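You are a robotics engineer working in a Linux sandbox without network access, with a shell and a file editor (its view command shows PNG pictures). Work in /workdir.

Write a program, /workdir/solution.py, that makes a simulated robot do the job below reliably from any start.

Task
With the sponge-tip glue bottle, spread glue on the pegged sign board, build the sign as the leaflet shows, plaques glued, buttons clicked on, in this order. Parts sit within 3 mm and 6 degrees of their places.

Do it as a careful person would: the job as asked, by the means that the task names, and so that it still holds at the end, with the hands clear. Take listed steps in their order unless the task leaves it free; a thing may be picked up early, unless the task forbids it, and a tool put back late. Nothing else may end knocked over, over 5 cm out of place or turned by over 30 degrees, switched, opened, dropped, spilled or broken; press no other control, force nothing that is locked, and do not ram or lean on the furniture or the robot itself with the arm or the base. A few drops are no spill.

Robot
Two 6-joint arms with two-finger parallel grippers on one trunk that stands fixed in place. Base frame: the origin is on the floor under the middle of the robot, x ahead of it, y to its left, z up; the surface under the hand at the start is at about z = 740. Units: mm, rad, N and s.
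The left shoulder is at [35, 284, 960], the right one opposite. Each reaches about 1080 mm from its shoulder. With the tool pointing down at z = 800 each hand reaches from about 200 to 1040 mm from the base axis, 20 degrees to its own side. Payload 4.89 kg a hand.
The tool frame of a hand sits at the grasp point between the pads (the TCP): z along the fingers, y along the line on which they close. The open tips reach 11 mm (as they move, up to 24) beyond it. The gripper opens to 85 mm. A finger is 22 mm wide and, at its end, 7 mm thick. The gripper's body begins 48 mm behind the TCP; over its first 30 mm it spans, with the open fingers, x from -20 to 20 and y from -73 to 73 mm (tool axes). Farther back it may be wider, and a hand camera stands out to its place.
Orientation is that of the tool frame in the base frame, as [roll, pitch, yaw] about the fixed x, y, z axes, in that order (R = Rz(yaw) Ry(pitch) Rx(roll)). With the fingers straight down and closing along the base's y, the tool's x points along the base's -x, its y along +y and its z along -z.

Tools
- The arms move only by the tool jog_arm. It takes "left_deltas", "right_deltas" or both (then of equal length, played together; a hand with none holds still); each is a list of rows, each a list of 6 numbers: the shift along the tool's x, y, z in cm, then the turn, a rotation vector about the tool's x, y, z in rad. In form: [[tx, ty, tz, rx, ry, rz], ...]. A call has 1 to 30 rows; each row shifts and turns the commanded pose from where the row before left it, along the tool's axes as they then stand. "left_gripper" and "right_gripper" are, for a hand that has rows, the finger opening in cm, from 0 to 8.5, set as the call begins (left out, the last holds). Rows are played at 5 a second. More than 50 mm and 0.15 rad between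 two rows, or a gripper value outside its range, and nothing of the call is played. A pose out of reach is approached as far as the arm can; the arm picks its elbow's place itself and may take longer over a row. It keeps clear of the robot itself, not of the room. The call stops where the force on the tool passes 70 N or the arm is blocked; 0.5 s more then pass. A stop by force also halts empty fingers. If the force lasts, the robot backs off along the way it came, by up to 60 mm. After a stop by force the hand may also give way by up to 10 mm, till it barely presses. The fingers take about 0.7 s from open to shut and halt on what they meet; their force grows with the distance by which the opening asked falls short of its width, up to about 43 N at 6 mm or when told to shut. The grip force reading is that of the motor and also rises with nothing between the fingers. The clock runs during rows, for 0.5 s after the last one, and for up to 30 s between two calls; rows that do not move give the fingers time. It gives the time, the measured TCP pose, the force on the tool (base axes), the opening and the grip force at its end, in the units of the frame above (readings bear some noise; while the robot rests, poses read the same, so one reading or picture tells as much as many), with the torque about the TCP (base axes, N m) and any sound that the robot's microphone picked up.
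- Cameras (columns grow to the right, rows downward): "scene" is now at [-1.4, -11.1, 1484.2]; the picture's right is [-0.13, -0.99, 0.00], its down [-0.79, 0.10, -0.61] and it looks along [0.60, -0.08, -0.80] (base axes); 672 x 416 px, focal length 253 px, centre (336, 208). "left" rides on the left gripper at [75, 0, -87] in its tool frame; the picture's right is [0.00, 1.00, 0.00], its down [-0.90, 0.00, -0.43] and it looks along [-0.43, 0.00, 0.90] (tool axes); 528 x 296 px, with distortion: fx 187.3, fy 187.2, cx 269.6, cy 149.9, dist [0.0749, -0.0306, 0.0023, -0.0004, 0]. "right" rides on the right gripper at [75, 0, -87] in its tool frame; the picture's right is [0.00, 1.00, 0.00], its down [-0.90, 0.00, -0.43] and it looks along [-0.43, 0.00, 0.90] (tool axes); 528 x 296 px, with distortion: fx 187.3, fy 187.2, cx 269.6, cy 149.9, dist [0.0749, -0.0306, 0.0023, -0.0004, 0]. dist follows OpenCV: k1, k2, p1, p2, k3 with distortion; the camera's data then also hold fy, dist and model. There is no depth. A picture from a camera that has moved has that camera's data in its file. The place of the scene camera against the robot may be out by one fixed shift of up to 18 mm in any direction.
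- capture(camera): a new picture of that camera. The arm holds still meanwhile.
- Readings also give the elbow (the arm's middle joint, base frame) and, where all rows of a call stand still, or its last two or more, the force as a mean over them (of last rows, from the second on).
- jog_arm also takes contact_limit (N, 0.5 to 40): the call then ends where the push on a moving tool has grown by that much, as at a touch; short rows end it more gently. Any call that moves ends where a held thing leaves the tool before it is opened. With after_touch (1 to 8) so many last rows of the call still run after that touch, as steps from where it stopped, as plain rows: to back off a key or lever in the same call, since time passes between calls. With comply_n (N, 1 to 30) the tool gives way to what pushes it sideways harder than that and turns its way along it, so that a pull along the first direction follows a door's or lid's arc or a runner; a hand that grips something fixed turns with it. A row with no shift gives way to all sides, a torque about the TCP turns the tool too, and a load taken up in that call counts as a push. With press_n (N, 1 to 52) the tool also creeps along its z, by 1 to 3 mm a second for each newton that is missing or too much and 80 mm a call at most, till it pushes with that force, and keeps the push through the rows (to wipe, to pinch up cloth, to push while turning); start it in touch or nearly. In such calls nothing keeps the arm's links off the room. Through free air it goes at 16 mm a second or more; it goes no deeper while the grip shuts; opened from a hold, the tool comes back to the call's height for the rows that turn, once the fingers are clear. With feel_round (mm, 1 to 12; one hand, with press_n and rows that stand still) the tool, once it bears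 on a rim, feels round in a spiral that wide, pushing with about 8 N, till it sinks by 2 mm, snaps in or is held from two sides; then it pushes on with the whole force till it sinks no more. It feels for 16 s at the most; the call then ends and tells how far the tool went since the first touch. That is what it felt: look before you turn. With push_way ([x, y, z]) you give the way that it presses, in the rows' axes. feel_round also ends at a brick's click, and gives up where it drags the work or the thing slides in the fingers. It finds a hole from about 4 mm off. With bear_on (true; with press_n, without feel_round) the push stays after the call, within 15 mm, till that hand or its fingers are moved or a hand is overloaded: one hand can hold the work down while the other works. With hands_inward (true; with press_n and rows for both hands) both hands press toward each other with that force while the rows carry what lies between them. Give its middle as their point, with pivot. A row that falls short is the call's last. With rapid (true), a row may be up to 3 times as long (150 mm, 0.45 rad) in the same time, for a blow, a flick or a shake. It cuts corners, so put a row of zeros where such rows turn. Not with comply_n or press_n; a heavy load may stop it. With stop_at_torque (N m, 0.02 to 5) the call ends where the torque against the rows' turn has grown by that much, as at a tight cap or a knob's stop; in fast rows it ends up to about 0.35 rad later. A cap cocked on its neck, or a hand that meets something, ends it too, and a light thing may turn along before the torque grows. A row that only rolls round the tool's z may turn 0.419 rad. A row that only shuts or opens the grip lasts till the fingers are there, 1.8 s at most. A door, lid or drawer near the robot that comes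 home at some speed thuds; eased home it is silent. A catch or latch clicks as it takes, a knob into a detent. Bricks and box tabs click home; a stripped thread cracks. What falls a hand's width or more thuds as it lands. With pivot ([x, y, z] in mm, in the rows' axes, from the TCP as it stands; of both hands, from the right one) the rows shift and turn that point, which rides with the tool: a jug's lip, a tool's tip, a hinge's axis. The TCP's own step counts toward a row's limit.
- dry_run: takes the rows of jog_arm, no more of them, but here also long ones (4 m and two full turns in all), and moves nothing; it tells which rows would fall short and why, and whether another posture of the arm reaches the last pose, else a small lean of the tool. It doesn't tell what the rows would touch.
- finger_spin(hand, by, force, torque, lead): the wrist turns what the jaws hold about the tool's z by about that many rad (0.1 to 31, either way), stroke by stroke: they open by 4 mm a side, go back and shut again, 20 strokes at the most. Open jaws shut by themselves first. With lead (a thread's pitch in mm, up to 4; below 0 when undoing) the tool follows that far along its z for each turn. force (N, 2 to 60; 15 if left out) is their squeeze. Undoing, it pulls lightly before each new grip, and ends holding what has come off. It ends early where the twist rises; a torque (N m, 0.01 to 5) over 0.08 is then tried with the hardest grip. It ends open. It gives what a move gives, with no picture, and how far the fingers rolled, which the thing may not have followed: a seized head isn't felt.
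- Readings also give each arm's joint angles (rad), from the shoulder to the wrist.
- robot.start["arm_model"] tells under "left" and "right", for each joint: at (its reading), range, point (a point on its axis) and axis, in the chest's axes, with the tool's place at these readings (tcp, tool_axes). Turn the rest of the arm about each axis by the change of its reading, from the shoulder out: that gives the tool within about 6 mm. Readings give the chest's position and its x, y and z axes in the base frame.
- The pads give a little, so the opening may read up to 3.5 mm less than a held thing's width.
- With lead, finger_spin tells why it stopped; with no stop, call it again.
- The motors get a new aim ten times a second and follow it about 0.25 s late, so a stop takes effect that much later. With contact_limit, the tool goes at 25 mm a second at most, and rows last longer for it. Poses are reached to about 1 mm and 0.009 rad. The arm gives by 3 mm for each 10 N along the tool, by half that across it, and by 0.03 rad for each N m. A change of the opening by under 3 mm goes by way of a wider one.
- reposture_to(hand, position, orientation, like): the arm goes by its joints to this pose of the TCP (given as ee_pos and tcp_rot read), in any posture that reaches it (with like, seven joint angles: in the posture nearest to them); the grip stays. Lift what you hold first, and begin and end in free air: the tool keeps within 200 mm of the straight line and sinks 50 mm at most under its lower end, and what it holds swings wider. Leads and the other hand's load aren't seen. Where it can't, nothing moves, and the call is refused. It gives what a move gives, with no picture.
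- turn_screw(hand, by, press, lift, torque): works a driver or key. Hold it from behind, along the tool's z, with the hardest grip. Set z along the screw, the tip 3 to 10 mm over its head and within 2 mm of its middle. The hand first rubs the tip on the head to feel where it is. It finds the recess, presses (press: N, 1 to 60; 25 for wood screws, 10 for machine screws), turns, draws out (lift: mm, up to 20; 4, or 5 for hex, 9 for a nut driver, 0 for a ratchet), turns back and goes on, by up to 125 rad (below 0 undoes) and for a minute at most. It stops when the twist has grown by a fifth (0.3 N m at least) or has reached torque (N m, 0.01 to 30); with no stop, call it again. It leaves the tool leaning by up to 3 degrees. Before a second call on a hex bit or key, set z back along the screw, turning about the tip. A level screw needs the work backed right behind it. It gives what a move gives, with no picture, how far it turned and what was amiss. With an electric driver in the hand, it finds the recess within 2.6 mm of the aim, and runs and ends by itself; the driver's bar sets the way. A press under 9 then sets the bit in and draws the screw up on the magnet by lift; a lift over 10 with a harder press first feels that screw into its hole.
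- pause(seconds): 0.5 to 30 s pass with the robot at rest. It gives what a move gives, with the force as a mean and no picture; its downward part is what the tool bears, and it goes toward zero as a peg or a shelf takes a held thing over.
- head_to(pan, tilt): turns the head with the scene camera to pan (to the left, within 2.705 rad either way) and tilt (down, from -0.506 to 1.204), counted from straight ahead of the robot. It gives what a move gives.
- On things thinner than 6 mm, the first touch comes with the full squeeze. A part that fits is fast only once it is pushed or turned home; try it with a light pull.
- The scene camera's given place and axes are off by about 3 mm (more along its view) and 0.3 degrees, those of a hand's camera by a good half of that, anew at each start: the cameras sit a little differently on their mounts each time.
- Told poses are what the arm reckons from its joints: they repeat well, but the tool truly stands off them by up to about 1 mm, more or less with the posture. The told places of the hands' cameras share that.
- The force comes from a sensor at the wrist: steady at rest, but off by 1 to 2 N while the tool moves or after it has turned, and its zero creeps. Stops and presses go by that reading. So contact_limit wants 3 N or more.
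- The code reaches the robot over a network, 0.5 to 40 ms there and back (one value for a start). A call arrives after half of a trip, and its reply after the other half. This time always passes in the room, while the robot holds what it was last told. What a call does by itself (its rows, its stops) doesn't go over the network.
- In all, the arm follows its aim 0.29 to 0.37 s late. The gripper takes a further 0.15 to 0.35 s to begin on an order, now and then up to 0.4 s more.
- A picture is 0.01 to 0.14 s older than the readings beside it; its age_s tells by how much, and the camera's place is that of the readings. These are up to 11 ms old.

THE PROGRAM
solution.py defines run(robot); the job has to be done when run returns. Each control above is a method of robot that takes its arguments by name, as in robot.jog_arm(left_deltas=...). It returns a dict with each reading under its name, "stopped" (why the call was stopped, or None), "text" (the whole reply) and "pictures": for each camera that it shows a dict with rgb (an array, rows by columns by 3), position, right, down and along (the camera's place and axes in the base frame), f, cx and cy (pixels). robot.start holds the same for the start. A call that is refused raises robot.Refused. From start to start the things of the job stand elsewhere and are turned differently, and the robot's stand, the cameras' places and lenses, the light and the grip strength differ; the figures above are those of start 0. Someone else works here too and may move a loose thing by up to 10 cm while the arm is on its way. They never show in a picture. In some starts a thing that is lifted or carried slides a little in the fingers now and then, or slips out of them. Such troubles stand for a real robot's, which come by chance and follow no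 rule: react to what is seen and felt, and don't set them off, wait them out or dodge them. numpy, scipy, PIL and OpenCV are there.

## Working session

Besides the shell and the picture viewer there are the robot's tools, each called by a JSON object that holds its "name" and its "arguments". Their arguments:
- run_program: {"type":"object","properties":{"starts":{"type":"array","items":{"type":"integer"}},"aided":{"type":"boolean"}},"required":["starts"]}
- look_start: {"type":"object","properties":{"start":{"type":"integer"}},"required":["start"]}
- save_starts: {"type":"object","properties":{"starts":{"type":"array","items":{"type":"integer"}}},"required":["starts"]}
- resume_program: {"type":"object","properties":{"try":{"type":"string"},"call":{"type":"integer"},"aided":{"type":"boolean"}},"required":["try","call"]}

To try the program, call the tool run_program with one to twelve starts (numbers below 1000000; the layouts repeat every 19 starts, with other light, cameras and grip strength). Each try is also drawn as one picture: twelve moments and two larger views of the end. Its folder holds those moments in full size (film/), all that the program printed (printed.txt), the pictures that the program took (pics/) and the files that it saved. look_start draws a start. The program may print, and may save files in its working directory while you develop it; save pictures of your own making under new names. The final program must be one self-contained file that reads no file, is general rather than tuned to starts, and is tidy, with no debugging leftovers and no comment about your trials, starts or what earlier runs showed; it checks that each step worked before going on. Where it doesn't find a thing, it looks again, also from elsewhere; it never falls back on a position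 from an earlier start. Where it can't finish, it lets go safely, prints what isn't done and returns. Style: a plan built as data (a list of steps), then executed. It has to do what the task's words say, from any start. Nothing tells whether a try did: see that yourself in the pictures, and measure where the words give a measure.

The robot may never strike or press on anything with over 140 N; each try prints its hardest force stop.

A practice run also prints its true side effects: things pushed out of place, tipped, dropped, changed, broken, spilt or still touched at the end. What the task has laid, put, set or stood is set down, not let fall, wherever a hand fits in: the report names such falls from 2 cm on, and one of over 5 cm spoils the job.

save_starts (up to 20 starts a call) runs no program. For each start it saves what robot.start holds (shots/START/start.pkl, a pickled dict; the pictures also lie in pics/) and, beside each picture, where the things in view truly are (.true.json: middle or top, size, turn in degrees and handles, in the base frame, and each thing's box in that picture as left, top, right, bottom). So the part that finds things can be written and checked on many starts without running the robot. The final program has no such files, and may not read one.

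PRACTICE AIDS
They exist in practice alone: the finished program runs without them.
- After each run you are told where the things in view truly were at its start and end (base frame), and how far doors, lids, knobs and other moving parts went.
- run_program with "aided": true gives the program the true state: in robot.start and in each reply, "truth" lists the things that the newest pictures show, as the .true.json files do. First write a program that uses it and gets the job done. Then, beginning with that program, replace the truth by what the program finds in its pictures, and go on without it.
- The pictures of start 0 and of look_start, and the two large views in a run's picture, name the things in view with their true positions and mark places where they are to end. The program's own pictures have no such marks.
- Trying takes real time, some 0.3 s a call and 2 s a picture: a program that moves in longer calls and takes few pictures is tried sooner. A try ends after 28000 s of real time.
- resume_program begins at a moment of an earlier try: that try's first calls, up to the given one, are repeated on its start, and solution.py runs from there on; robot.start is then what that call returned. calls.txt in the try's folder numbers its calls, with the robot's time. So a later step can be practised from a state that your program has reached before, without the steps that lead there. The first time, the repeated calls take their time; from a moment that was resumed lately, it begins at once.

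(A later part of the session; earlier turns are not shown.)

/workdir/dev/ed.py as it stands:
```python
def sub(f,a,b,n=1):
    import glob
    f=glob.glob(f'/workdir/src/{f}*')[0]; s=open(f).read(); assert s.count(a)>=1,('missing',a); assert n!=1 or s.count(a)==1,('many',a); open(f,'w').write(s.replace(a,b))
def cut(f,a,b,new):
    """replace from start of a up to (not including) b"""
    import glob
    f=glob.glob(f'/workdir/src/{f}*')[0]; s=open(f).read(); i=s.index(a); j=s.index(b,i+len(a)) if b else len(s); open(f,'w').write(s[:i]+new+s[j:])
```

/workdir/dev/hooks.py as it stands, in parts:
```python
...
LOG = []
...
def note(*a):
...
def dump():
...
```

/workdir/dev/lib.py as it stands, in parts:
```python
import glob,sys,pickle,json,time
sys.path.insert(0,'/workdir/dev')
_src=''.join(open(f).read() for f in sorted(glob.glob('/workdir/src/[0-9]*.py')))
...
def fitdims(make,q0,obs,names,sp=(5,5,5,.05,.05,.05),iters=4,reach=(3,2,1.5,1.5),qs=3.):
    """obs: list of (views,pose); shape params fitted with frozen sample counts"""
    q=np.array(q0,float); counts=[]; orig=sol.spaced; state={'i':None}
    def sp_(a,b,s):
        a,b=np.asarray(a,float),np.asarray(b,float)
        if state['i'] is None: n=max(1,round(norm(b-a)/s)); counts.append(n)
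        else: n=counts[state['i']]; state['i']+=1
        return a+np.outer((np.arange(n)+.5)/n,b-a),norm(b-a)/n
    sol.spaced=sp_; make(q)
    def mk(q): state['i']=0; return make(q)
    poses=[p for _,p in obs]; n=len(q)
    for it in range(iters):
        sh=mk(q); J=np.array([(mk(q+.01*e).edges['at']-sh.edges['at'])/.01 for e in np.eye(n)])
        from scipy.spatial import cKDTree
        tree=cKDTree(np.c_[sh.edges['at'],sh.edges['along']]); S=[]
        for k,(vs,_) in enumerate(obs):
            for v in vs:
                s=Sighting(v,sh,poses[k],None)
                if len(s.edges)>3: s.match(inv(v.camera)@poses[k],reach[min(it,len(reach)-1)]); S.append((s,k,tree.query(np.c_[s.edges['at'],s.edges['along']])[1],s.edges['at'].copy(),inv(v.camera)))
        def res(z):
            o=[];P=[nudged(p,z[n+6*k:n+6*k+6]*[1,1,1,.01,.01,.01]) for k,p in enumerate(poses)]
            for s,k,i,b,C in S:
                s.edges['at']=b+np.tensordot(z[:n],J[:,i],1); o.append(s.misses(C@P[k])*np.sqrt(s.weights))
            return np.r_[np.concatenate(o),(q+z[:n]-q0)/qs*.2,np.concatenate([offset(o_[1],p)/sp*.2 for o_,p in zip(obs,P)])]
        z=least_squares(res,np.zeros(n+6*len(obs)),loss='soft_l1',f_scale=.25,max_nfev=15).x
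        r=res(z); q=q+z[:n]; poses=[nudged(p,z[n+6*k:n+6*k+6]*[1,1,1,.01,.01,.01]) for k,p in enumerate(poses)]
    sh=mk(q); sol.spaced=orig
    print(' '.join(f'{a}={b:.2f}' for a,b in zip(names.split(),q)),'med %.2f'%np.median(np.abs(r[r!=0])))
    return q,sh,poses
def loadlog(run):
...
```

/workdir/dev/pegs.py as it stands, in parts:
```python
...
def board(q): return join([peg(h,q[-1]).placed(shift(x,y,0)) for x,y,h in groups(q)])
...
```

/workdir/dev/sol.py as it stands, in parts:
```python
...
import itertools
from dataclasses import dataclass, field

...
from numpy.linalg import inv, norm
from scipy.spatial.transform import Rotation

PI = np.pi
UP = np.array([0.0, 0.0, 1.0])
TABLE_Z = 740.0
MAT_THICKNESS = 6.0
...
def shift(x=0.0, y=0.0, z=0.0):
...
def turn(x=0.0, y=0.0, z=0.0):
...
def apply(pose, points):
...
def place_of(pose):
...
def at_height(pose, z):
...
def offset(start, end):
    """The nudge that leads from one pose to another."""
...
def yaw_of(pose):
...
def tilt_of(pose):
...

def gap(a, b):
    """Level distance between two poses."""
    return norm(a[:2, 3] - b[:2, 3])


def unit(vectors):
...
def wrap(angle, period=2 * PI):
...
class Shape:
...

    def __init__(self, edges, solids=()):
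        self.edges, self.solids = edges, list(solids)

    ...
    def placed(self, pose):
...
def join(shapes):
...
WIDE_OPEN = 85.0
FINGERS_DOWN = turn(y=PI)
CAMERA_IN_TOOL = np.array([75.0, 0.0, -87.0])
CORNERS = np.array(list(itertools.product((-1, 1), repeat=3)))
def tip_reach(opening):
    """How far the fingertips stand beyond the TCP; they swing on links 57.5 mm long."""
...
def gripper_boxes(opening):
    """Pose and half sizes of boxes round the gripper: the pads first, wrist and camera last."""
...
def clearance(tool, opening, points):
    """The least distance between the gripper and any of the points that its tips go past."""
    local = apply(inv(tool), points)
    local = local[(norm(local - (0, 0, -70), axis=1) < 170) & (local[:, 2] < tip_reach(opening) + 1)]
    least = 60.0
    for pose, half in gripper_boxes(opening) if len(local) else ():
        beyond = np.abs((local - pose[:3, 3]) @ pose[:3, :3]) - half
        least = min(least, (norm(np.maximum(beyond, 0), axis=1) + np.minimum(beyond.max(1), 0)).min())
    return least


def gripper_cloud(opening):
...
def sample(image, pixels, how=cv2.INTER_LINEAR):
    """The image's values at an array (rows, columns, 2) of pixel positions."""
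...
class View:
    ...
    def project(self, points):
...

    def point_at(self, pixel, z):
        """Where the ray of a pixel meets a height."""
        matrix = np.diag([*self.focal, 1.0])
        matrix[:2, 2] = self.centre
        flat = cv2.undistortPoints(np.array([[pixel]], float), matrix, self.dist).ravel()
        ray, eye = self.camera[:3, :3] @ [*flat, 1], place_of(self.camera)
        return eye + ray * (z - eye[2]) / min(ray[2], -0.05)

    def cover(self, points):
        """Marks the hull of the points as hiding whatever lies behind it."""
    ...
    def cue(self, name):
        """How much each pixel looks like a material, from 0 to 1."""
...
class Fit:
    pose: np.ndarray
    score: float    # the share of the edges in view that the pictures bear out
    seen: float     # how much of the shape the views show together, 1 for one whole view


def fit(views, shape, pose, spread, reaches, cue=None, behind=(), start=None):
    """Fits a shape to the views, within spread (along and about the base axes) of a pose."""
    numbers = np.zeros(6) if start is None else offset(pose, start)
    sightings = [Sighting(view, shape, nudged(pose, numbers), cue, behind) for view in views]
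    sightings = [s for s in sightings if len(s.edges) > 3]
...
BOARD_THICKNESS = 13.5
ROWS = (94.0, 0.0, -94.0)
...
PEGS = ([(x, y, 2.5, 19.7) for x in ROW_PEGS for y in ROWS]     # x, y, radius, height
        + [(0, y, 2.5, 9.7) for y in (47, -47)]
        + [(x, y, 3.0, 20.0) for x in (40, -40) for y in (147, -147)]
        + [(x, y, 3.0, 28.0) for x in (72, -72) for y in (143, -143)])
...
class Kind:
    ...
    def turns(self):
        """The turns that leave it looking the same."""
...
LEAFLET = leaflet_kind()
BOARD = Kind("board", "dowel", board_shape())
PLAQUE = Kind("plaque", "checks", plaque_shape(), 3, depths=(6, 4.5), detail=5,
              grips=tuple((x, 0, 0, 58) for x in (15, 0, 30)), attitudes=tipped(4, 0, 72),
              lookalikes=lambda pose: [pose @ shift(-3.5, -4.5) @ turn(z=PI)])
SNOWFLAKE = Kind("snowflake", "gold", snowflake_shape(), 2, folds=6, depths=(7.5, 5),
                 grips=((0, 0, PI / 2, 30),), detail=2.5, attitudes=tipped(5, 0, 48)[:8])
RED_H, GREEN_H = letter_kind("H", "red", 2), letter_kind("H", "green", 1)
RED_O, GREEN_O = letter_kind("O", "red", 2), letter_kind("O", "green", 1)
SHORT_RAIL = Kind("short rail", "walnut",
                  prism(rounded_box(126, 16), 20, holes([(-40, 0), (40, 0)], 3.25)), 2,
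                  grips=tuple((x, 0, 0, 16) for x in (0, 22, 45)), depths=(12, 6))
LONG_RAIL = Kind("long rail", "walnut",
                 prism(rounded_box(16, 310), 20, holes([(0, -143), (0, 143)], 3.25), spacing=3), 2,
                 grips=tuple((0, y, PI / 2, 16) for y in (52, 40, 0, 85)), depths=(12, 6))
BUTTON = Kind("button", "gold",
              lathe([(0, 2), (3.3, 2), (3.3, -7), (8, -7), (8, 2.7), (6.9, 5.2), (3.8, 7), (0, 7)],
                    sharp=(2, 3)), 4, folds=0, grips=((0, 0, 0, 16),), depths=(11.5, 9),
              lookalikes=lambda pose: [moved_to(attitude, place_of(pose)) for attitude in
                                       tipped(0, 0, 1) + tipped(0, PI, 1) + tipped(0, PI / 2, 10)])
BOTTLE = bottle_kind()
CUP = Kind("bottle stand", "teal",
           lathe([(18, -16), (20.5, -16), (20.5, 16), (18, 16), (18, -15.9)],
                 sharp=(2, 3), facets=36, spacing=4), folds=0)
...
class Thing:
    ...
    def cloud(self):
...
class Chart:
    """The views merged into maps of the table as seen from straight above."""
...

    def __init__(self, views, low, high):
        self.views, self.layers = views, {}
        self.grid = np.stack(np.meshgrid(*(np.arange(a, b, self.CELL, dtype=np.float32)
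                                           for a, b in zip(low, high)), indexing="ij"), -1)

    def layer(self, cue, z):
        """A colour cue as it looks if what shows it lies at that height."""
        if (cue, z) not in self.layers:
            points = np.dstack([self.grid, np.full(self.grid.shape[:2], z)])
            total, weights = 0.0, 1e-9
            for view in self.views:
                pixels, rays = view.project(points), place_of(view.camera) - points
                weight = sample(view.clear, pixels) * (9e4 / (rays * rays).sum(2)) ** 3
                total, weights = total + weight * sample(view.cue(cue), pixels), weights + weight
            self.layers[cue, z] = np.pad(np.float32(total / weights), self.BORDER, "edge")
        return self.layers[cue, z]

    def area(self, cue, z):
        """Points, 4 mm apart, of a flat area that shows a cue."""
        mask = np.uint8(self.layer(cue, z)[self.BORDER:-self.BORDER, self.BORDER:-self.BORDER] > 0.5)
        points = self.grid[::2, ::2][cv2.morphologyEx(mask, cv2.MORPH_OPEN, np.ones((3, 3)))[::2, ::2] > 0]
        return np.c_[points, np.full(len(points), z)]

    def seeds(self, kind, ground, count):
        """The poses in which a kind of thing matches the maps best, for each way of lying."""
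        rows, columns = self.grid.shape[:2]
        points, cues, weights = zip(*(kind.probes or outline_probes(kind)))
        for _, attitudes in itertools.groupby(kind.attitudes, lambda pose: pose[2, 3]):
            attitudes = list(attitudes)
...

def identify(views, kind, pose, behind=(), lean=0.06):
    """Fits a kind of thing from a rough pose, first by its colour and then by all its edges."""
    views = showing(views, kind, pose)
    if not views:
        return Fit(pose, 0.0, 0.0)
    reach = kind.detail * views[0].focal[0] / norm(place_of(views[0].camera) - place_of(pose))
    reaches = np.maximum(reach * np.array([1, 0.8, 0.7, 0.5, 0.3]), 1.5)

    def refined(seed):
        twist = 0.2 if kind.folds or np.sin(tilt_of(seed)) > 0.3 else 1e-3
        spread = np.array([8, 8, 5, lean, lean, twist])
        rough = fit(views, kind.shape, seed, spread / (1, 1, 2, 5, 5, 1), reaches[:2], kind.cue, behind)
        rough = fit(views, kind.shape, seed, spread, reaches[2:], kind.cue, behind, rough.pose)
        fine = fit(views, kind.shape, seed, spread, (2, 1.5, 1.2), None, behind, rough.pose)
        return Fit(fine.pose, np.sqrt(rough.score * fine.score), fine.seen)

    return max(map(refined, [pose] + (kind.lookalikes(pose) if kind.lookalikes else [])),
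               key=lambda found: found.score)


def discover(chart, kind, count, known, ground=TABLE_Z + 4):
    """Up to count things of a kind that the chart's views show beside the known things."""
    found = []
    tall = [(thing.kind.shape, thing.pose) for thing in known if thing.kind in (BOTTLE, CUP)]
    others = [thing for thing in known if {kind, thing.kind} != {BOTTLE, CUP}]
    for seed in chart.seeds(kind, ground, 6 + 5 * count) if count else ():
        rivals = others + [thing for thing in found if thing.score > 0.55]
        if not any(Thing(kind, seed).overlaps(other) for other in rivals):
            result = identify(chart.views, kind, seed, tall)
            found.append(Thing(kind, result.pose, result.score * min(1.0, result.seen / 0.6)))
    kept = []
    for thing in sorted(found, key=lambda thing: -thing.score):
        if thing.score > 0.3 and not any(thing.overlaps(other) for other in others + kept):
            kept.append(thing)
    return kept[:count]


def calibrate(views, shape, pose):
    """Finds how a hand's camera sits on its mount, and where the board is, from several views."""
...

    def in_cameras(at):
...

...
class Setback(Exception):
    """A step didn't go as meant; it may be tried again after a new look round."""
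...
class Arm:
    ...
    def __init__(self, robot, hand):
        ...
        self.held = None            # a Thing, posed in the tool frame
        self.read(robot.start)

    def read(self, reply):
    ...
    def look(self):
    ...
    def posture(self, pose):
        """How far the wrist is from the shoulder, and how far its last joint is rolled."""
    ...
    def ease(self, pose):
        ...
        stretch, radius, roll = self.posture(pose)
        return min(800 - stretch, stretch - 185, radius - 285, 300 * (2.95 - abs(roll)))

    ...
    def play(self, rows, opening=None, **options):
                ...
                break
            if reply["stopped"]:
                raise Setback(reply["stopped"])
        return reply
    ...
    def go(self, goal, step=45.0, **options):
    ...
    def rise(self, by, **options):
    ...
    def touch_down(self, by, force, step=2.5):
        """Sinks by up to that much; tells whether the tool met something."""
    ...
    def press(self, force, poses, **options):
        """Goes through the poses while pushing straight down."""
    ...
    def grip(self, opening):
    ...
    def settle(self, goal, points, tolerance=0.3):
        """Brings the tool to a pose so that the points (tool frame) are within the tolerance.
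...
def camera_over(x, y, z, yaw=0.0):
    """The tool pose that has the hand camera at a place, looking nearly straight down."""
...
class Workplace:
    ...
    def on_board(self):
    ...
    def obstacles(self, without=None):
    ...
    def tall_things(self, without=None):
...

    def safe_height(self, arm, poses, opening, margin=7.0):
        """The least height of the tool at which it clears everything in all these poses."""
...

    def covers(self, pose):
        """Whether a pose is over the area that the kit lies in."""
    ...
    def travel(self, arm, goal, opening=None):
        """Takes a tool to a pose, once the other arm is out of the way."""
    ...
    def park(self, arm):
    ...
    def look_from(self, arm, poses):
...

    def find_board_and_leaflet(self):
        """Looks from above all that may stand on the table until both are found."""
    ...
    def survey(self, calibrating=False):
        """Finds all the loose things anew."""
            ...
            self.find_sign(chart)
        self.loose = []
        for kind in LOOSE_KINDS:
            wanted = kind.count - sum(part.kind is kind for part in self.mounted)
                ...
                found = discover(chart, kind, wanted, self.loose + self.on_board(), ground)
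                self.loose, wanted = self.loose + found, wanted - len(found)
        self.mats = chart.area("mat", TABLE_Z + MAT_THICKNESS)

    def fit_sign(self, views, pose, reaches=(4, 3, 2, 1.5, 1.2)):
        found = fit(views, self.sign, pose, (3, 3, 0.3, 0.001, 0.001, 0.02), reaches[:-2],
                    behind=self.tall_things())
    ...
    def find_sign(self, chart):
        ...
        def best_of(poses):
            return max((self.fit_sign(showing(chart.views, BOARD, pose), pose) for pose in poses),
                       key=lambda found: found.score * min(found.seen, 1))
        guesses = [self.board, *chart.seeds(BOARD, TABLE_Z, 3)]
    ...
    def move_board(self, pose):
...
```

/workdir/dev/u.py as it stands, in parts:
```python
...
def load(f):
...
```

View /workdir/v/a.png

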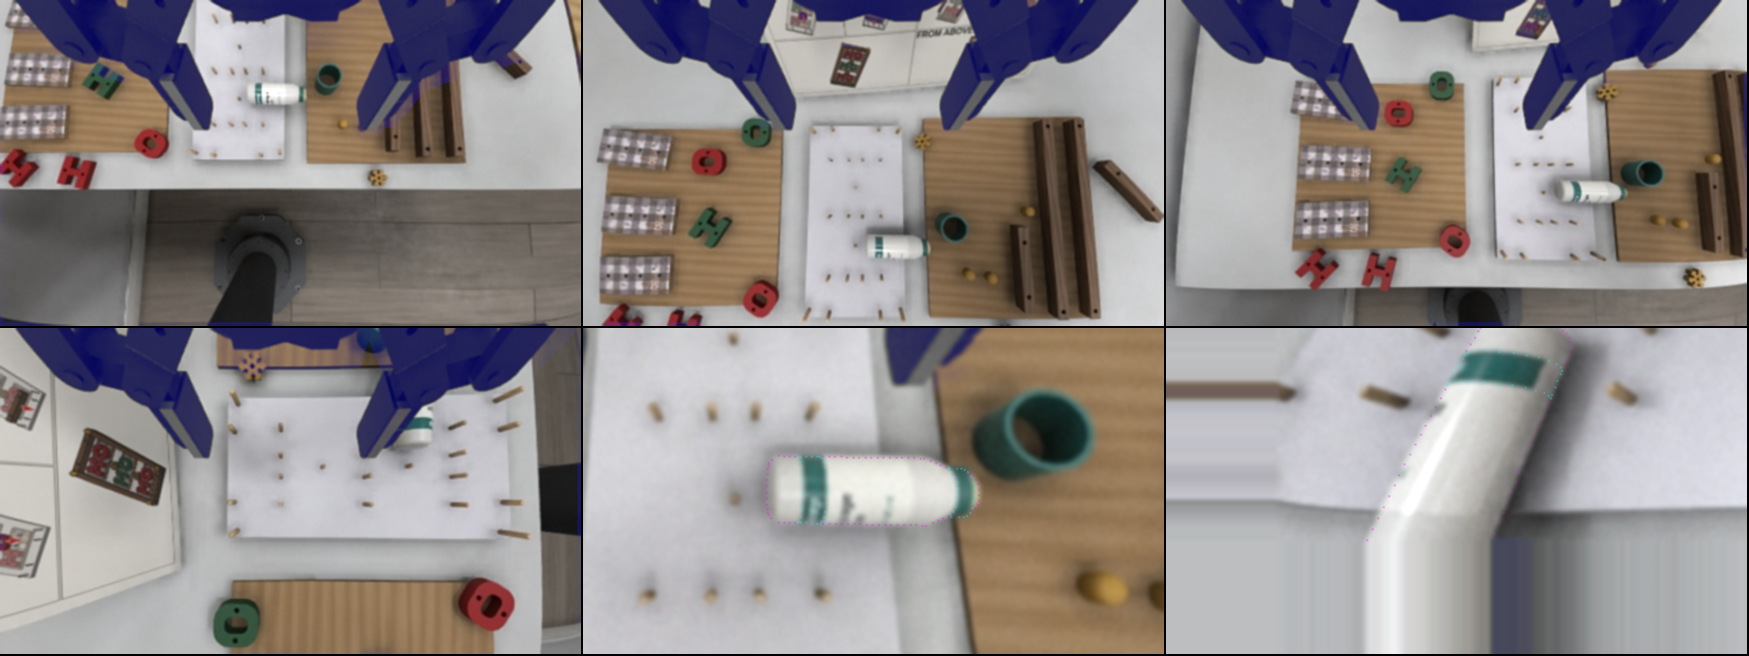

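```bash
cd /workdir; python3 - <<'E'
import sys; sys.path.insert(0,'dev')
from ed import *
cut('30','    def point_at','    def cue','''    def cover(self, points, mask=None):
        """Marks the hull of the points as hiding whatever lies behind it."""
        mask = self.clear if mask is None else mask
        pixels = self.project(points)
        if np.abs(pixels).max() < 3000:
            hull = cv2.convexHull(np.int32(pixels))
            cv2.fillConvexPoly(mask, hull, 0)
            cv2.polylines(mask, [hull], True, 0, 5)

''')
sub('30','''    seen: float     # how much of the shape the views show together, 1 for one whole view
''','''    seen: float     # how much of the shape the views show together, 1 for one whole view
    colour: float = 1.0     # the share of the outline that borders the right colour

    @property
    def belief(self):
        return np.sqrt(self.score * self.colour) * min(1.0, self.seen / 0.4)
''')
cut('50','    def __init__','    def area','''    def __init__(self, views, low, high):
        self.views, self.layers = views, {}
        self.masks = [view.clear.copy() for view in views]
        self.grid = np.stack(np.meshgrid(*(np.arange(a, b, self.CELL, dtype=np.float32)
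                                           for a, b in zip(low, high)), indexing="ij"), -1)

    def blank(self, things):
        """Leaves out of the maps what is accounted for."""
        for thing, (view, mask) in itertools.product(things, zip(self.views, self.masks)):
            view.cover(thing.cloud(), mask)
            self.layers = {}

    def layer(self, cue, z):
        """A colour cue as it looks if what shows it lies at that height."""
        if (cue, z) not in self.layers:
            size = self.grid.shape[1::-1]
            coarse = cv2.resize(self.grid, (size[0] // 3, size[1] // 3))
            points = np.dstack([coarse, np.full(coarse.shape[:2], z)])
            total, weights = np.float32(0), np.float32(0.003)
            for view, mask in zip(self.views, self.masks):
                nearness = (300 / norm(place_of(view.camera) - points, axis=2)) ** 6
                pixels = cv2.resize(np.float32(view.project(points)), size)
                weight = sample(mask, pixels) * cv2.resize(np.float32(nearness), size)
                total, weights = total + weight * sample(view.cue(cue), pixels), weights + weight
            self.layers[cue, z] = np.pad(total / weights, self.BORDER, "edge")
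        return self.layers[cue, z]

''')
sub('50','Fit(fine.pose, np.sqrt(rough.score * fine.score), fine.seen)','Fit(fine.pose if kind.folds else levelled(fine.pose), fine.score, fine.seen, rough.score)')
sub('50','key=lambda found: found.score)','key=lambda found: found.belief)')
sub('50','result.score * min(1.0, result.seen / 0.6)','result.belief')
sub('00','def gap(','''def levelled(pose):
    """A round thing's pose, spun so that its y axis is level if it has tipped over."""
    if np.sin(tilt_of(pose)) < 0.3:
        return pose
    return shift(*place_of(pose)) @ turn(z=np.arctan2(pose[1, 2], pose[0, 2])) @ turn(y=tilt_of(pose))


def gap(''')
sub('60','''            if reply["stopped"]:
                raise Setback(reply["stopped"])''','''            if reply["stopped"] or "out of reach" in reply["text"]:
                raise Setback(reply["stopped"] or "out of reach")''')
sub('60','''stretch - 185, radius - 285, 300 * (2.95 - abs(roll)))''','''stretch - 170, radius - 290, 300 * (2.95 - abs(roll)),
                   apply(pose, [CAMERA_IN_TOOL])[0, 0] - 130,
                   pose[0, 3] - self.HAND_LENGTH * pose[0, 2] - 220)''')
cut('70','    def safe_height','    def covers','''    def safe_heights(self, arm, poses, opening, margin):
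        """For each pose, the least height of the tool at which it clears everything."""
        def cells(points):
            return tuple(np.clip((points[..., :2] + (0, 900)) // 4, 0, 449).astype(int).T)
        heights, points = np.full((450, 450), TABLE_Z + 15, np.float32), self.obstacles()
        np.maximum.at(heights, cells(points), points[:, 2])
        heights = cv2.dilate(heights, cv2.getStructuringElement(cv2.MORPH_ELLIPSE, (9, 9)))
        body = np.vstack([gripper_cloud(opening), gripper_cloud(arm.opening)]
                         + ([arm.held.cloud()] if arm.held else []))
        return np.array([pose[2, 3] + (heights[cells(at)] - at[:, 2]).max() + margin
                         for pose in poses for at in [apply(pose, body)]])

    def raised(self, arm, pose, opening=WIDE_OPEN):
        return at_height(pose, max(pose[2, 3], *self.safe_heights(arm, [pose], opening, 13)))

    def route(self, arm, goal, opening):
        """A way up, across and down to the goal. A load goes low, round tall things if it can."""
        step, turn_step, margin = (45, 0.25, 7) if arm.held else (66, 0.33, 13)
        line = [arm.pose] + arm.line(arm.pose, goal, step / 3, turn_step / 3)
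        aside = np.cross(unit(place_of(goal) - place_of(arm.pose)), UP)
        shares = np.linspace(0, 1, len(line))
        slope = 0.7 * np.maximum(np.abs(shares - shares[:, None]) * len(line) * step / 3 - step, 0)
        routes = []
        for detour in (0, 60, -60, 130, -130, 200, -200):
            poses = [shift(*(detour * np.sin(PI * share) * aside)) @ pose
                     for share, pose in zip(shares, line)]
            if detour and (abs(detour) > gap(arm.pose, goal) or not self.covers(poses[len(line) // 2])):
                continue
            heights = (self.safe_heights(arm, poses, opening, margin) - slope).max(1)
            poses = [at_height(pose, max(pose[2, 3], z)) for pose, z in zip(poses, heights)]
            if min(map(arm.ease, poses)) >= min(arm.ease(arm.pose), 0) - 8:
                routes.append(((heights.max() if arm.held else 0) + 0.1 * abs(detour), poses))
        if not routes:
            raise Setback("no way there for the arm")
        poses = min(routes, key=lambda route: route[0])[1]
        across = poses[:1]
        for pose in poses[1:]:
            change = offset(across[-1], pose)
            if max(norm(change[:3]) / step, norm(change[3:]) / turn_step) > 0.75 or pose is poses[-1]:
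                across.append(pose)
        up = arm.line(arm.pose, poses[0]) + poses[:1] if poses[0][2, 3] > arm.pose[2, 3] + 2 else []
        down = poses[-1:] + arm.line(poses[-1], goal) if poses[-1][2, 3] > goal[2, 3] + 2 else []
        return up + across[1:] + down + [goal]

''')
cut('70','    def find_board_and_leaflet','    def calibrate','''    def seek(self, kind, places, low, high):
        """Looks from above all that may stand on the table, until the thing is found."""
        views = []
        for x, y, yaw in places:
            views += self.look_from(self.right, [camera_over(x, y, TABLE_Z + 400, yaw)])
            found = discover(Chart(views, low, high), kind, 1, [], TABLE_Z) if len(views) > 1 else []
            if found and found[0].score > 0.45:
                return found[0]
        raise Setback(f"the {kind.name} isn't in sight")

    def find_board_and_leaflet(self):
        """The sign's top is the end of the board that points away from the robot."""
        places = [(450, -80, 0), (650, 0, 0), (800, 100, 1.5), (500, 150, 1.5), (500, -200, -1.5)]
        pose = self.seek(BOARD, places, (200, -350), (950, 350)).pose
        x, y = self.middle = pose[:2, 3]
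        self.board = (shift(x, y, TABLE_Z + BOARD_THICKNESS)
                      @ turn(z=wrap(yaw_of(pose) + PI / 2, PI) - PI / 2))
        places = [(x + 220, y + 130, 1.4), (x + 220, y - 170, 1.4), (x + 150, y, 0), (x + 150, y, -1.4)]
        self.leaflet = self.seek(LEAFLET, places, (x + 150, y - 400), (x + 420, y + 400))

''')
sub('70','''        self.loose = []
        for kind''','''        self.mats = chart.area("mat", TABLE_Z + MAT_THICKNESS)
        self.loose = []
        chart.blank(self.on_board())
        for kind''')
sub('70','''wanted - len(found)
        self.mats = chart.area("mat", TABLE_Z + MAT_THICKNESS)
''','''wanted - len(found)
                chart.blank(found if kind is not BOTTLE else [])
''')
sub('70',"key=lambda found: found.score * min(found.seen, 1))","key=lambda found: found.belief)")
sub('20','local[:, 2] < tip_reach(opening) + 1','local[:, 2] < tip_reach(opening) + 0.3')
sub('00','from scipy.spatial.transform','from scipy.spatial import cKDTree\nfrom scipy.spatial.transform')
sub('00','dataclass, field','dataclass')
E
cat > src/80_hands.py <<'E'
# ---------------------------------------------------------------------------------------------
# Picking things up and setting them down
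# ---------------------------------------------------------------------------------------------

@dataclass
class Grasp:
    merit: float
    arm: Arm
    thing: Thing
    hold: np.ndarray    # the tool's pose in the thing's frame
    width: float


class Handling(Workplace):

    def around(self, pose, without=None):
        """The obstacles near a pose, the mats included."""
        points = np.vstack([self.obstacles(without), self.mats])
        return points[norm(points[:, :2] - pose[:2, 3], axis=1) < 220]

    @staticmethod
    def merit(arm, tool, width, points):
        """How good a pose is for closing or opening the fingers: by room round them and by reach."""
        ease = min(arm.ease(tool), arm.ease(shift(z=60) @ tool))
        lowest = min(apply(tool @ pose, CORNERS * half)[:, 2].min() for pose, half in gripper_boxes(width))
        if ease < 3 or lowest < TABLE_Z - 1:
            return -np.inf
        room = min(clearance(tool, width, points) - 1, clearance(tool, width + 6, points))
        return (min(room, 2.5) + min(room, 10) / 10 + min(ease, 60) / 40
                - abs(arm.posture(tool)[2]) / 10 - norm(place_of(tool) - arm.base) / 1000)

    def best_turn(self, arm, kind, pose, hold, width, points):
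        """The best of the holds that are alike for a kind of thing at a pose, with its merit."""
        return max(((self.merit(arm, pose @ spin @ hold, width, points), spin)
                    for spin in kind.turns()), key=lambda option: option[0])

    def choose(self, things, arms, holds):
        """The best grasp; holds(arm, thing) lists (hold, width, merit for what is to follow)."""
        grasps = []
        for arm, thing in itertools.product(arms, things):
            points = self.around(thing.pose, thing)
            for hold, width, later in holds(arm, thing):
                merit, spin = self.best_turn(arm, thing.kind, thing.pose, hold, width, points)
                grasps.append(Grasp(merit + later, arm, thing, spin @ hold, width))
        best = max(grasps, key=lambda grasp: grasp.merit, default=None)
        if best is None or best.merit == -np.inf:
            raise Setback(f"no hand can get at the {things[0].kind.name}")
        return best

    def all_of(self, kind):
        things = [thing for thing in self.loose if thing.kind is kind]
        if not things:
            raise Setback(f"no {kind.name} is in sight")
        return things

    def refit(self, thing, views):
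        """Updates a thing's pose from close views; tells whether the last one shows it there."""
        behind = self.tall_things(thing)
        found = identify(views, thing.kind, thing.pose, behind, lean=0.1)
        if tilt_of(found.pose) < 0.06:
            flat = shift(*place_of(found.pose)) @ turn(z=yaw_of(found.pose))
            flat = fit(views, thing.kind.shape, flat, (2, 2, 2, 1e-3, 1e-3, 0.03), (1.5, 1.2), None, behind)
            found.pose = flat.pose if flat.score > found.score - 0.03 else found.pose
        last = fit(views[-1:], thing.kind.shape, found.pose, (1, 1, 0.3, 1e-3, 1e-3, 0.01), (1.5, 1.2),
                   None, behind)
        if last.score < 0.45:
            return False
        thing.pose = found.pose
        return True

    def find_again(self, arm, thing):
        """Seeks a thing round the place from which it has gone."""
        x, y = thing.pose[:2, 3]
        others = [other for other in self.loose if other is not thing] + self.on_board()
        views = self.look_from(arm, [camera_over(x + dx, y + dy, TABLE_Z + 270)
                                     for dx, dy in ((-30, 40), (80, -40))])
        chart = Chart(views, (x - 250, y - 250), (x + 250, y + 250))
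        chart.blank(others)
        found = discover(chart, thing.kind, 1, others) if views else []
        if not found or found[0].score < 0.4:
            raise Setback(f"the {thing.kind.name} has gone")
        thing.pose = found[0].pose

    def inspect(self, arm, thing, tool):
        """Looks at a thing from above a tool pose; returns the views if it is there."""
        views = self.look_from(arm, [shift(z=100) @ tool @ shift(30 if thing.kind is BOTTLE else -55)])
        if views and self.refit(thing, views):
            return views
        self.find_again(arm, thing)
        return []

    def take(self, things, holds):
        """Picks up one of the things, and returns the arm that holds it."""
        for _ in range(4):
            grasp = self.choose(things, self.arms, holds)
            arm, thing = grasp.arm, grasp.thing
            views = self.inspect(arm, thing, thing.pose @ grasp.hold)
            if not views:
                continue
            grasp = self.choose([thing], [arm], holds)
            tool, points = thing.pose @ grasp.hold, self.around(thing.pose, thing)
            opening = grasp.width + np.clip(clearance(tool, grasp.width, points), 5, 14)
            self.travel(arm, self.raised(arm, tool, opening), opening)
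            if not self.refit(thing, views + [arm.look()]):
                self.find_again(arm, thing)
                continue
            aim = min((thing.pose @ spin @ grasp.hold for spin in thing.kind.turns()),
                      key=lambda pose: norm(offset(tool, pose)[3:]))
            if gap(aim, tool) < 6 and norm(offset(tool, aim)[3:]) < 0.3:
                self.close_on(arm, thing, aim, grasp.width)
                return arm
        raise Setback(f"the {things[0].kind.name} doesn't stay where it was seen")

    def close_on(self, arm, thing, tool, width):
        arm.settle(at_height(tool, arm.pose[2, 3] - 4), [(0, 0, 20)], 0.7)
        if arm.touch_down(arm.pose[2, 3] - tool[2, 3], 6, step=4):
            if arm.pose[2, 3] > tool[2, 3] + 2.5:
                raise Setback(f"the fingers met something beside the {thing.kind.name}")
            arm.rise(1.0)
        arm.grip(0)
        if not width - 4.5 < arm.opening < width + 2.5:
            arm.grip(width + 12)
            raise Setback(f"the fingers missed the {thing.kind.name}")
        # The pads have centred the thing between them, and left it as it lay otherwise.
        held = inv(tool) @ thing.pose
        held[[0, 2], 3] = place_of(inv(arm.pose) @ thing.pose)[[0, 2]]
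        arm.held, arm.taken_from = Thing(thing.kind, held), thing.pose
        self.loose.remove(thing)
        arm.rise(10)

    def look_at_load(self, arm):
        """Finds how the load sits in the fingers. Returns the view, with the load masked."""
        view, kind, pose = arm.look(), arm.held.kind, arm.pose @ arm.held.pose
        spread = (1.5, 1.5, 0.25, 0.003, 0.003, 0.05 if kind.folds else 0.003)
        found = fit([view], kind.shape, pose, spread, (3, 2, 1.5, 1.2))
        slid = identify([view], kind, pose, lean=0.15, alone=True)
        found = slid if slid.score > found.score + 0.08 else found
        if found.score < 0.35:
            raise Setback(f"the {kind.name} has shifted in the fingers")
        arm.held.pose = inv(arm.pose) @ found.pose
        view.cover(apply(found.pose, kind.cloud))
        return view

    def free_spots(self, near, radius):
        """Level, empty places on the table, the nearest first."""
        steps = np.array(list(itertools.product(range(-150, 151, 15), range(-480, 481, 15))))
        spots = self.middle + steps
        spots = spots[cKDTree(self.obstacles()[:, :2]).query(spots)[0] > radius + 35]
        on_mat = cKDTree(self.mats[:, :2]).query_ball_point(spots, radius + 15, return_length=True)
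        uneven = (on_mat > 0) & (on_mat * 16 < 0.93 * PI * (radius + 15) ** 2)
        return spots[np.argsort(norm(spots - near[:2, 3], axis=1) + 500 * uneven)]

    def set_down(self, arm, tool, leeway=3.0):
        """Lowers the load at a tool pose till it rests, and lets go."""
        self.travel(arm, shift(z=leeway + 6) @ tool)
        arm.touch_down(2 * leeway + 8, 4, step=2)
        self.loose.append(Thing(arm.held.kind, arm.pose @ arm.held.pose))
        self.let_go(arm, 12)

    @staticmethod
    def let_go(arm, wider):
        arm.held = None
        arm.grip(arm.opening + wider)
        arm.rise(35)

    def put_aside(self, arm):
        """Sets the load down where it was taken from, or else at a free place."""
        kind, pose = arm.held.kind, arm.taken_from
        if tilt_of(pose) > 0.3 or pose[2, 3] - kind.half[2] > TABLE_Z + 12:
            spot = [*self.free_spots(arm.pose, min(norm(kind.half[:2]), 70)), pose[:2, 3]][0]
            pose = shift(*spot, TABLE_Z + 3 + kind.half[2]) @ turn(z=yaw_of(pose))
        self.set_down(arm, self.tool_for(arm, pose), 6)

    def tool_for(self, arm, pose):
        """The best tool pose that has the load at a pose, or at one just like it."""
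        hold = inv(arm.held.pose)
        merit, spin = self.best_turn(arm, arm.held.kind, pose, hold, arm.opening, self.around(pose))
        if merit == -np.inf:
            raise Setback(f"the hand can't take the {arm.held.kind.name} there as it holds it")
        return pose @ spin @ hold


E
cat > src/90_job.py <<'E'
# ---------------------------------------------------------------------------------------------
# The job
# ---------------------------------------------------------------------------------------------

STROKE_ASIDE, STROKE_END = 21.0, 47.0   # the glue runs on both sides of a row of pegs
HOVER = 14.0                            # from a part to the pegs' tips, for the last look


class Job(Handling):

    def __init__(self, robot):
        super().__init__(robot)
        self.strokes = [row + side * STROKE_ASIDE for row in ROWS for side in (1, -1)]
        self.bottle_home = None

    def get_bearings(self):
        self.leaflet = None
        self.find_board_and_leaflet()
        self.survey(calibrating=True)

    def follow_board(self, view):
        """The board is loose, so each close view of it is used to keep track of it."""
        found = self.fit_sign([view], self.board)
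        if found.score < 0.4:
            raise Setback("the board has moved")
        self.move_board(found.pose)

    # Glue

    def bottle_holds(self, arm, bottle):
        for pitch in (0, 0.45, -0.45, 0.8, -0.8):
            hold = shift(z=11) @ turn(y=pitch) @ FINGERS_DOWN @ shift(z=-14)
            yield hold, 33, self.gluing_hold(arm, hold)[0] - 3 * abs(pitch)

    def gluing_hold(self, arm, hold):
        """Turns a hold so that the bottle can only swing along a stroke, not toward the pegs."""
        hold = turn(z=np.arctan2(hold[0, 1], hold[1, 1])) @ hold
        ends = [self.bottle_at(x, y) for x in (STROKE_END, -STROKE_END) for y in (115, -115)]
        points = self.around(self.board, *[thing for thing in self.loose if thing.kind is BOTTLE])
        return max(((min(self.merit(arm, end @ option, 33, points) for end in ends), option)
                    for option in (hold, turn(z=PI) @ hold)), key=lambda option: option[0])

    def bottle_at(self, x, y, z=0.0):
        return self.board @ shift(x, y, z + BOTTLE.half[2])

    def spread_glue(self):
        if not self.strokes:
            return
        arm = self.take(self.all_of(BOTTLE), self.bottle_holds)
        if self.bottle_home is None:
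            self.bottle_home = arm.taken_from
        while self.strokes:
            self.stroke(arm, self.strokes[0])
            self.strokes.pop(0)
        self.stand_bottle(arm)

    def stroke(self, arm, y):
        """Draws the sponge along the board, away from the camera so that the glue shows."""
        hold = self.gluing_hold(arm, inv(arm.held.pose))[1]
        x = STROKE_END * np.sign(hold[0, 0])
        self.travel(arm, self.bottle_at(x, y, 32) @ hold)
        self.follow_board(self.look_at_load(arm))
        hold = turn(z=wrap(np.arctan2(*inv(arm.held.pose)[:2, 1]) - np.arctan2(*hold[:2, 1]))) @ inv(arm.held.pose)
        arm.settle(self.bottle_at(x, y, 24) @ hold, [place_of(arm.held.pose)], 0.7)
        arm.go(shift(z=-10) @ arm.pose)
        start = self.bottle_at(x, y) @ hold
        if not arm.touch_down(22, 3, step=3) or abs(arm.pose[2, 3] - start[2, 3]) > 7:
            raise Setback("the sponge didn't meet the board")
        end = shift(*(-2 * x * self.board[:3, 0])) @ arm.pose
        arm.press(4, [arm.pose] + arm.line(arm.pose, end, 5))
        arm.rise(32)
        view = arm.look()
        view.cover(apply(arm.pose, arm.held.cloud()))
        if self.glue_share(view, y) < 0.0:
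            raise Setback("the stroke left no glue")

    def glue_share(self, view, y):
        return 1.0

    def stand_bottle(self, arm):
        """Puts the bottle back where it stood, or into its stand if it was found tipped over."""
        stands = [thing.pose for thing in self.loose if thing.kind is CUP]
        if tilt_of(self.bottle_home) < 0.2:
            place = place_of(self.bottle_home)
        elif stands:
            place = place_of(stands[0]) + (BOTTLE.half - CUP.half) * UP
        else:
            place = (*self.free_spots(arm.pose, 30)[0], TABLE_Z + 3 + BOTTLE.half[2])
        self.travel(arm, shift(z=42) @ self.tool_for(arm, shift(*place)))
        self.look_at_load(arm)
        tool = shift(*place) @ turn(z=yaw_of(arm.pose @ arm.held.pose)) @ inv(arm.held.pose)
        arm.settle(shift(z=37) @ tool, [place_of(arm.held.pose)], 0.7)
        if not arm.touch_down(47, 4, step=3) or arm.pose[2, 3] > tool[2, 3] + 10:
            raise Setback("the bottle didn't come to stand")
        self.loose.append(Thing(BOTTLE, shift(*place)))
        self.let_go(arm, 25)

    # Parts

    def part_holds(self, kind, place):
        """The ways to hold a part, by how well they let it be put in its place."""
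        pose = self.board @ place
        points = self.around(pose)
        options = {arm: [] for arm in self.arms}
        for arm, (rank, (x, y, angle, width)), depth, flip in itertools.product(
                self.arms, enumerate(kind.grips), kind.depths, (0, PI)):
            hold = (shift(x, y, kind.half[2] - depth + tip_reach(width))
                    @ turn(z=angle + flip) @ FINGERS_DOWN)
            merit = self.best_turn(arm, kind, pose, hold, width, points)[0]
            unseen_end = kind is LONG_RAIL and hold[1, 0] * y <= 0
            options[arm].append((hold, width, merit - 0.4 * rank - 0.8 * unseen_end
                                 - 0.8 * (depth != kind.depths[0])))
        return lambda arm, thing: options[arm]

    def mount(self, kind, place, force):
        """Puts a part on its pegs, presses it home and checks how it sits."""
        arm = self.take(self.all_of(kind), self.part_holds(kind, place))
        part = self.thread(arm, place, force)
        self.let_go(arm, 6)
        self.check_seat(arm, part)

    def thread(self, arm, place, force):
        """Lowers the load over its pegs. Returns it as it should then sit on the board."""
        kind = arm.held.kind
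        part = Thing(kind, inv(self.board) @ self.tool_for(arm, self.board @ place) @ arm.held.pose)
        tips = apply(inv(part.pose), [(x, y, height) for x, y, _, height in PEGS])
        tips = tips[(np.abs(tips[:, :2]) < kind.half[:2]).all(1)]
        depth = tips[:, 2].max() + kind.half[2]

        def tool_at(height):
            return shift(z=height) @ self.board @ part.pose @ inv(arm.held.pose)

        def height():
            return arm.pose[2, 3] - tool_at(0)[2, 3]

        for attempt in range(5):
            self.travel(arm, tool_at(depth + HOVER))
            self.follow_board(self.look_at_load(arm))
            arm.settle(tool_at(depth + 2.5), apply(arm.held.pose, tips - depth * UP))
            arm.touch_down(depth + 5, 8)
            if height() > depth - 3 and attempt:
                arm.press(10, [arm.pose] * 3, feel_round=3)
            if height() < depth - 3:
                arm.press(force, [arm.pose] * 6)
                return part
        raise Setback(f"the {kind.name} doesn't go on its pegs")

    def check_seat(self, arm, part):
        view = arm.look()
        pose = self.board @ part.pose
        found = identify([view], part.kind, pose, alone=True)
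        view.cover(apply(found.pose, part.kind.cloud))
        self.follow_board(view)
        error = offset(self.board @ part.pose, found.pose)
        if found.score < 0.4 or norm(error[:3]) > 2.5 or norm(error[3:]) > 0.09:
            raise Setback(f"the {part.kind.name} doesn't sit right")
        self.mounted.append(part)
        self.sign += part.kind.shape.placed(part.pose)

    # Setbacks

    def free_hands(self):
        for arm in self.arms:
            if arm.held and arm.opening < 8:
                arm.held = None
            if arm.held:
                (self.stand_bottle if arm.held.kind is BOTTLE else self.put_aside)(arm)

    def withdraw(self):
        for arm in self.arms:
            self.park(arm)


@dataclass
class Step:
    text: str
    action: object
    arguments: tuple = ()


def make_plan():
    """The job in the leaflet's order."""
    def parts(kinds, places, force):
        return [Step(f"put on {kind.name} {i + 1} of {len(places)}", Job.mount,
                     (kind, shift(*place), force))
                for i, (kind, place) in enumerate(zip(itertools.cycle(kinds), places))]
    return [
        Step("find the board and the parts", Job.get_bearings),
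        Step("spread the glue", Job.spread_glue),
        *parts([PLAQUE], [(0, y, 4) for y in ROWS], 15),
        *parts([SNOWFLAKE], [(0, y, 5) for y in (47, -47)], 8),
        *parts([RED_H, GREEN_H], [(-27, y, 14) for y in ROWS], 12),
        *parts([RED_O, GREEN_O], [(27, y, 14) for y in ROWS], 12),
        *parts([SHORT_RAIL], [(0, y, 10) for y in (147, -147)], 12),
        *parts([LONG_RAIL], [(x, 0, 10) for x in (-72, 72)], 12),
        *parts([BUTTON], [(x, y, 27) for x in (-72, 72) for y in (143, -143)], 25),
        Step("take the hands away", Job.withdraw),
    ]


def execute(job, step, attempts=5):
    """Does a step, with a new look round after each setback. Returns the last one, if it fails."""
    trouble = None
    for attempt in range(attempts):
        try:
            if attempt and step.action is not Job.get_bearings:
                job.free_hands()
                job.survey()
            return step.action(job, *step.arguments)
        except Setback as setback:
            trouble = setback
    return trouble


def run(robot):
    job, plan = Job(robot), make_plan()
    for done, step in enumerate(plan):
        trouble = execute(job, step)
        if trouble:
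            print(f"Stopped: {trouble}. Not done: {'; '.join(step.text for step in plan[done:])}.")
            return
    print("The sign is built.")
E
python3 - <<'E'
import sys; sys.path.insert(0,'/workdir/dev')
from ed import *
sub('60','''        self.read(robot.start)''','''        self.taken_from = None      # the pose in which that lay
        self.read(robot.start)''')
E
cat > dev/hooks2.py <<'E'
K6 = np.array([1, 1, 1, 1e3, 1e3, 1e3])
MAXSET = 3
def wrapm(cls, name, after=None, before=None):
    f = getattr(cls, name)
    def g(self, *a, **k):
        b = before(self, *a) if before else None
        r = f(self, *a, **k)
        if after: after(self, r, b, *a)
        return r
    setattr(cls, name, g)
FITS = []
_fit = fit
def fit(*a, **k):
    r = _fit(*a, **k); FITS.append(r); return r
_identify = identify
def identify(*a, **k):
    n = len(FITS); r = _identify(*a, **k); del FITS[n:]; FITS.append(Fit(r.pose, r.score, r.seen, r.colour)); return r
def state(j): return dict(board=j.board, mounted=[(t.kind.name, t.pose) for t in j.mounted], loose=[(t.kind.name, t.pose) for t in j.loose], leaflet=j.leaflet and j.leaflet.pose, middle=j.middle)
def _sv(j, r, b, *a):
    LOG.append(('survey', dict(state(j), mats=j.mats, views=(b, nviews()))))
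    note('SURVEY', b, nviews(), 'board', place_of(j.board), 'leaf', place_of(j.leaflet.pose), j.leaflet.score, '; '.join(f'{t.kind.name} {t.score:.2f}' + (f' {np.rint(place_of(t.pose))} t{np.degrees(tilt_of(t.pose)):.0f}' if t.kind in (BUTTON, BOTTLE, SNOWFLAKE) or t.score < .5 else '') for t in j.loose), 'N', len(j.loose) + len(j.mounted))
def nviews(): return sum(e[0] == 'view' for e in LOG)
wrapm(Workplace, 'survey', _sv, lambda *a: nviews())
def _rf(j, r, b, thing, views):
    LOG.append(('refit', dict(kind=thing.kind.name, before=b[0], after=thing.pose, ok=r, views=[v.index for v in views])))
    f = FITS[b[1]:]
    note(' refit', thing.kind.name, [v.index for v in views], r, np.array([x.score for x in f]), 'col', f[0].colour, 'moved', offset(b[0], thing.pose) * K6, 'z', thing.pose[2, 3], 'tilt', np.degrees(tilt_of(f[0].pose)), np.degrees(tilt_of(thing.pose)))
wrapm(Handling, 'refit', _rf, lambda j, t, v: (t.pose, len(FITS)))
wrapm(Handling, 'choose', lambda j, g, b, *a: note(' choose', g.arm.hand, place_of(g.thing.pose), 'merit', g.merit, 'hold', place_of(g.hold), 'w', g.width, 'tilt', 180 - np.degrees(tilt_of(g.thing.pose @ g.hold)), 'room', clearance(g.thing.pose @ g.hold, g.width, j.around(g.thing.pose, g.thing))))
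def _ll(j, v, b, arm):
    LOG.append(('load', dict(state(j), kind=arm.held.kind.name, before=b[0], after=arm.held.pose, view=v.index)))
    note(' load', arm.held.kind.name, v.index, np.array([x.score for x in FITS[b[1]:]]), 'change', offset(b[0], arm.held.pose) * K6, 'loose', offset(b[0], inv(arm.pose) @ FITS[-1].pose) * K6)
wrapm(Handling, 'look_at_load', _ll, lambda j, arm: (arm.held.pose, len(FITS)))
wrapm(Job, 'follow_board', lambda j, r, b, v: note(' board', v.index, FITS[-1].score, FITS[-1].seen, (offset(b, j.board) * K6)[[0, 1, 5]]), lambda j, v: j.board)
def _cs(j, r, b, arm, part):
    LOG.append(('seat', dict(state(j), view=nviews() - 1)))
    note(' seat', part.kind.name, FITS[b].score, offset(j.board @ part.pose, FITS[b].pose) * K6)
wrapm(Job, 'check_seat', _cs, lambda *a: len(FITS))
class TooMany(Exception): pass
NSET = [0]
def _si(self, text):
    Exception.__init__(self, text); NSET[0] += 1
    note('SETBACK', text, 'view', nviews() - 1, np.array([f.score for f in FITS[-3:]]), [f.name for f in traceback.extract_stack()[-6:-1] if f.name != 'g'])
    if NSET[0] > MAXSET: raise TooMany(text)
Setback.__init__ = _si
_execute = execute
def execute(job, step, *a):
    global JOB
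    JOB = job; note('STEP', step.text); r = _execute(job, step, *a); dump(); return r
_run = run
def run(robot):
    try: _run(robot)
    except TooMany as e: print('too many setbacks', e)
    except Exception: note(traceback.format_exc()); print('crash')
    LOG.append(('end', state(JOB))); print('setbacks', NSET[0]); dump()
E
python3 - <<'E'
import sys; sys.path.insert(0,'/workdir/dev')
from ed import *
sub('50','lean=0.06):','lean=0.06, alone=False):')
sub('50','''first by its colour and then by all its edges."""''','''first by its colour and then by all its edges.

    Unless the pose is to be tried alone, the kind's lookalike poses are tried too.
    """''')
sub('50','''    return max(map(refined, [pose] + (kind.lookalikes(pose) if kind.lookalikes else [])),
               key=lambda found: found.belief)''','''    others = kind.lookalikes(pose) if kind.lookalikes and not alone else []
    return max(map(refined, [pose] + others), key=lambda found: found.belief)''')
E
cat > dev/t1.py <<'E'
from lib import *
V,L=loadlog('008*')
class R: start=pickle.load(open('shots/0/start.pkl','rb'))
j=Job(R); j.board=dict(L)['board']; j.middle=j.board[:2,3]; j.leaflet=Thing(LEAFLET,shift(810,-133,740)@turn(z=np.radians(-85)))
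j.calibrate=lambda a:V[3:] if a is j.left else []; j.side_views=lambda *a:[]
t0=time.time(); j.survey(True); print(time.time()-t0,[(t.kind.name,round(t.score,2)) for t in j.loose[-8:]],len(j.mats))
t0=time.time(); g=j.choose(j.all_of(BOTTLE),j.arms,j.bottle_holds); print(g.merit,g.arm.hand,(g.thing.pose@g.hold)[:3],time.time()-t0)
for s in make_plan()[2:-1]:
    k,p,f=s.arguments; t0=time.time(); g=j.choose(j.all_of(k),j.arms,j.part_holds(k,p)); j.loose.remove(g.thing); a=g.arm; a.held=Thing(k,inv(g.hold)); a.opening=g.width
    T=j.tool_for(a,j.board@p); print(s.text,a.hand,round(g.merit,1),place_of(g.hold),g.width,'cam',T[:2,0],round(clearance(T,g.width+6,j.around(T)),1),round(time.time()-t0,1)); j.mounted.append(Thing(k,p))
E
python3 dev/t1.py
```

```text
14.821576595306396 [('bottle stand', np.float64(0.59)), ('glue bottle', np.float64(0.62)), ('snowflake', np.float64(0.51)), ('snowflake', np.float64(0.37)), ('button', np.float64(0.71)), ('button', np.float64(0.7)), ('button', np.float64(0.7)), ('button', np.float64(0.69))] 7850
5.797737237121151 right [[ -0.01  -1.    -0.01 547.4 ]
 [ -0.72   0.02  -0.7  -85.73]
 [  0.7    0.    -0.72 780.33]] 0.29439759254455566
put on plaque 1 of 3 left 7.9 [15.    0.   17.37] 58 cam [-0.  1.] 5.0 0.5
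put on plaque 2 of 3 left 7.9 [15.    0.   17.37] 58 cam [-0.  1.] 4.7 0.4
put on plaque 3 of 3 left 7.8 [15.    0.   17.37] 58 cam [-0.  1.] 4.5 0.3
put on snowflake 1 of 2 right 8.4 [ 0.    0.   21.04] 30 cam [-1. -0.] 7.0 0.8
put on snowflake 2 of 2 right 0.1 [ 0.    0.   21.04] 30 cam [-0.5  -0.87] -3.6 0.6
put on red H 1 of 3 left 8.6 [12.    0.   19.31] 48 cam [-0.  1.] 17.8 0.2
put on green H 2 of 3 left 8.5 [-12.     0.    19.31] 48 cam [-0.  1.] 24.7 0.2
put on red H 3 of 3 left 8.2 [-12.     0.    19.31] 48 cam [-0.  1.] 17.2 0.2
put on red O 1 of 3 left 8.5 [ 0.    0.   19.31] 48 cam [-0.  1.] 10.3 0.3
put on green O 2 of 3 left 3.2 [ 0.    0.   22.44] 44 cam [-1. -0.] -0.5 0.3
put on red O 3 of 3 left 3.2 [ 0.    0.   22.44] 44 cam [-1. -0.] -0.5 0.2
put on short rail 1 of 2 right 7.9 [ 0.    0.   22.25] 16 cam [ 0. -1.] 3.8 0.4
put on short rail 2 of 2 right 8.0 [ 0.    0.   22.25] 16 cam [ 0. -1.] 3.8 0.3
put on long rail 1 of 2 right 7.7 [ 0.   52.   28.25] 16 cam [-1. -0.] 8.9 0.7
put on long rail 2 of 2 right 7.1 [ -0.   -52.    28.25] 16 cam [-1. -0.] 13.1 0.5
put on button 1 of 4 right 8.0 [ 0.    0.   19.75] 16 cam [-0.87 -0.5 ] 8.1 1.8
put on button 2 of 4 right 8.2 [ 0.    0.   19.75] 16 cam [-0.87 -0.5 ] 8.1 1.5
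put on button 3 of 4 right 8.1 [ 0.    0.   19.75] 16 cam [-0.87 -0.5 ] 8.1 1.2
put on button 4 of 4 right 7.6 [ 0.    0.   19.75] 16 cam [-0.87 -0.5 ] 8.1 0.6
```

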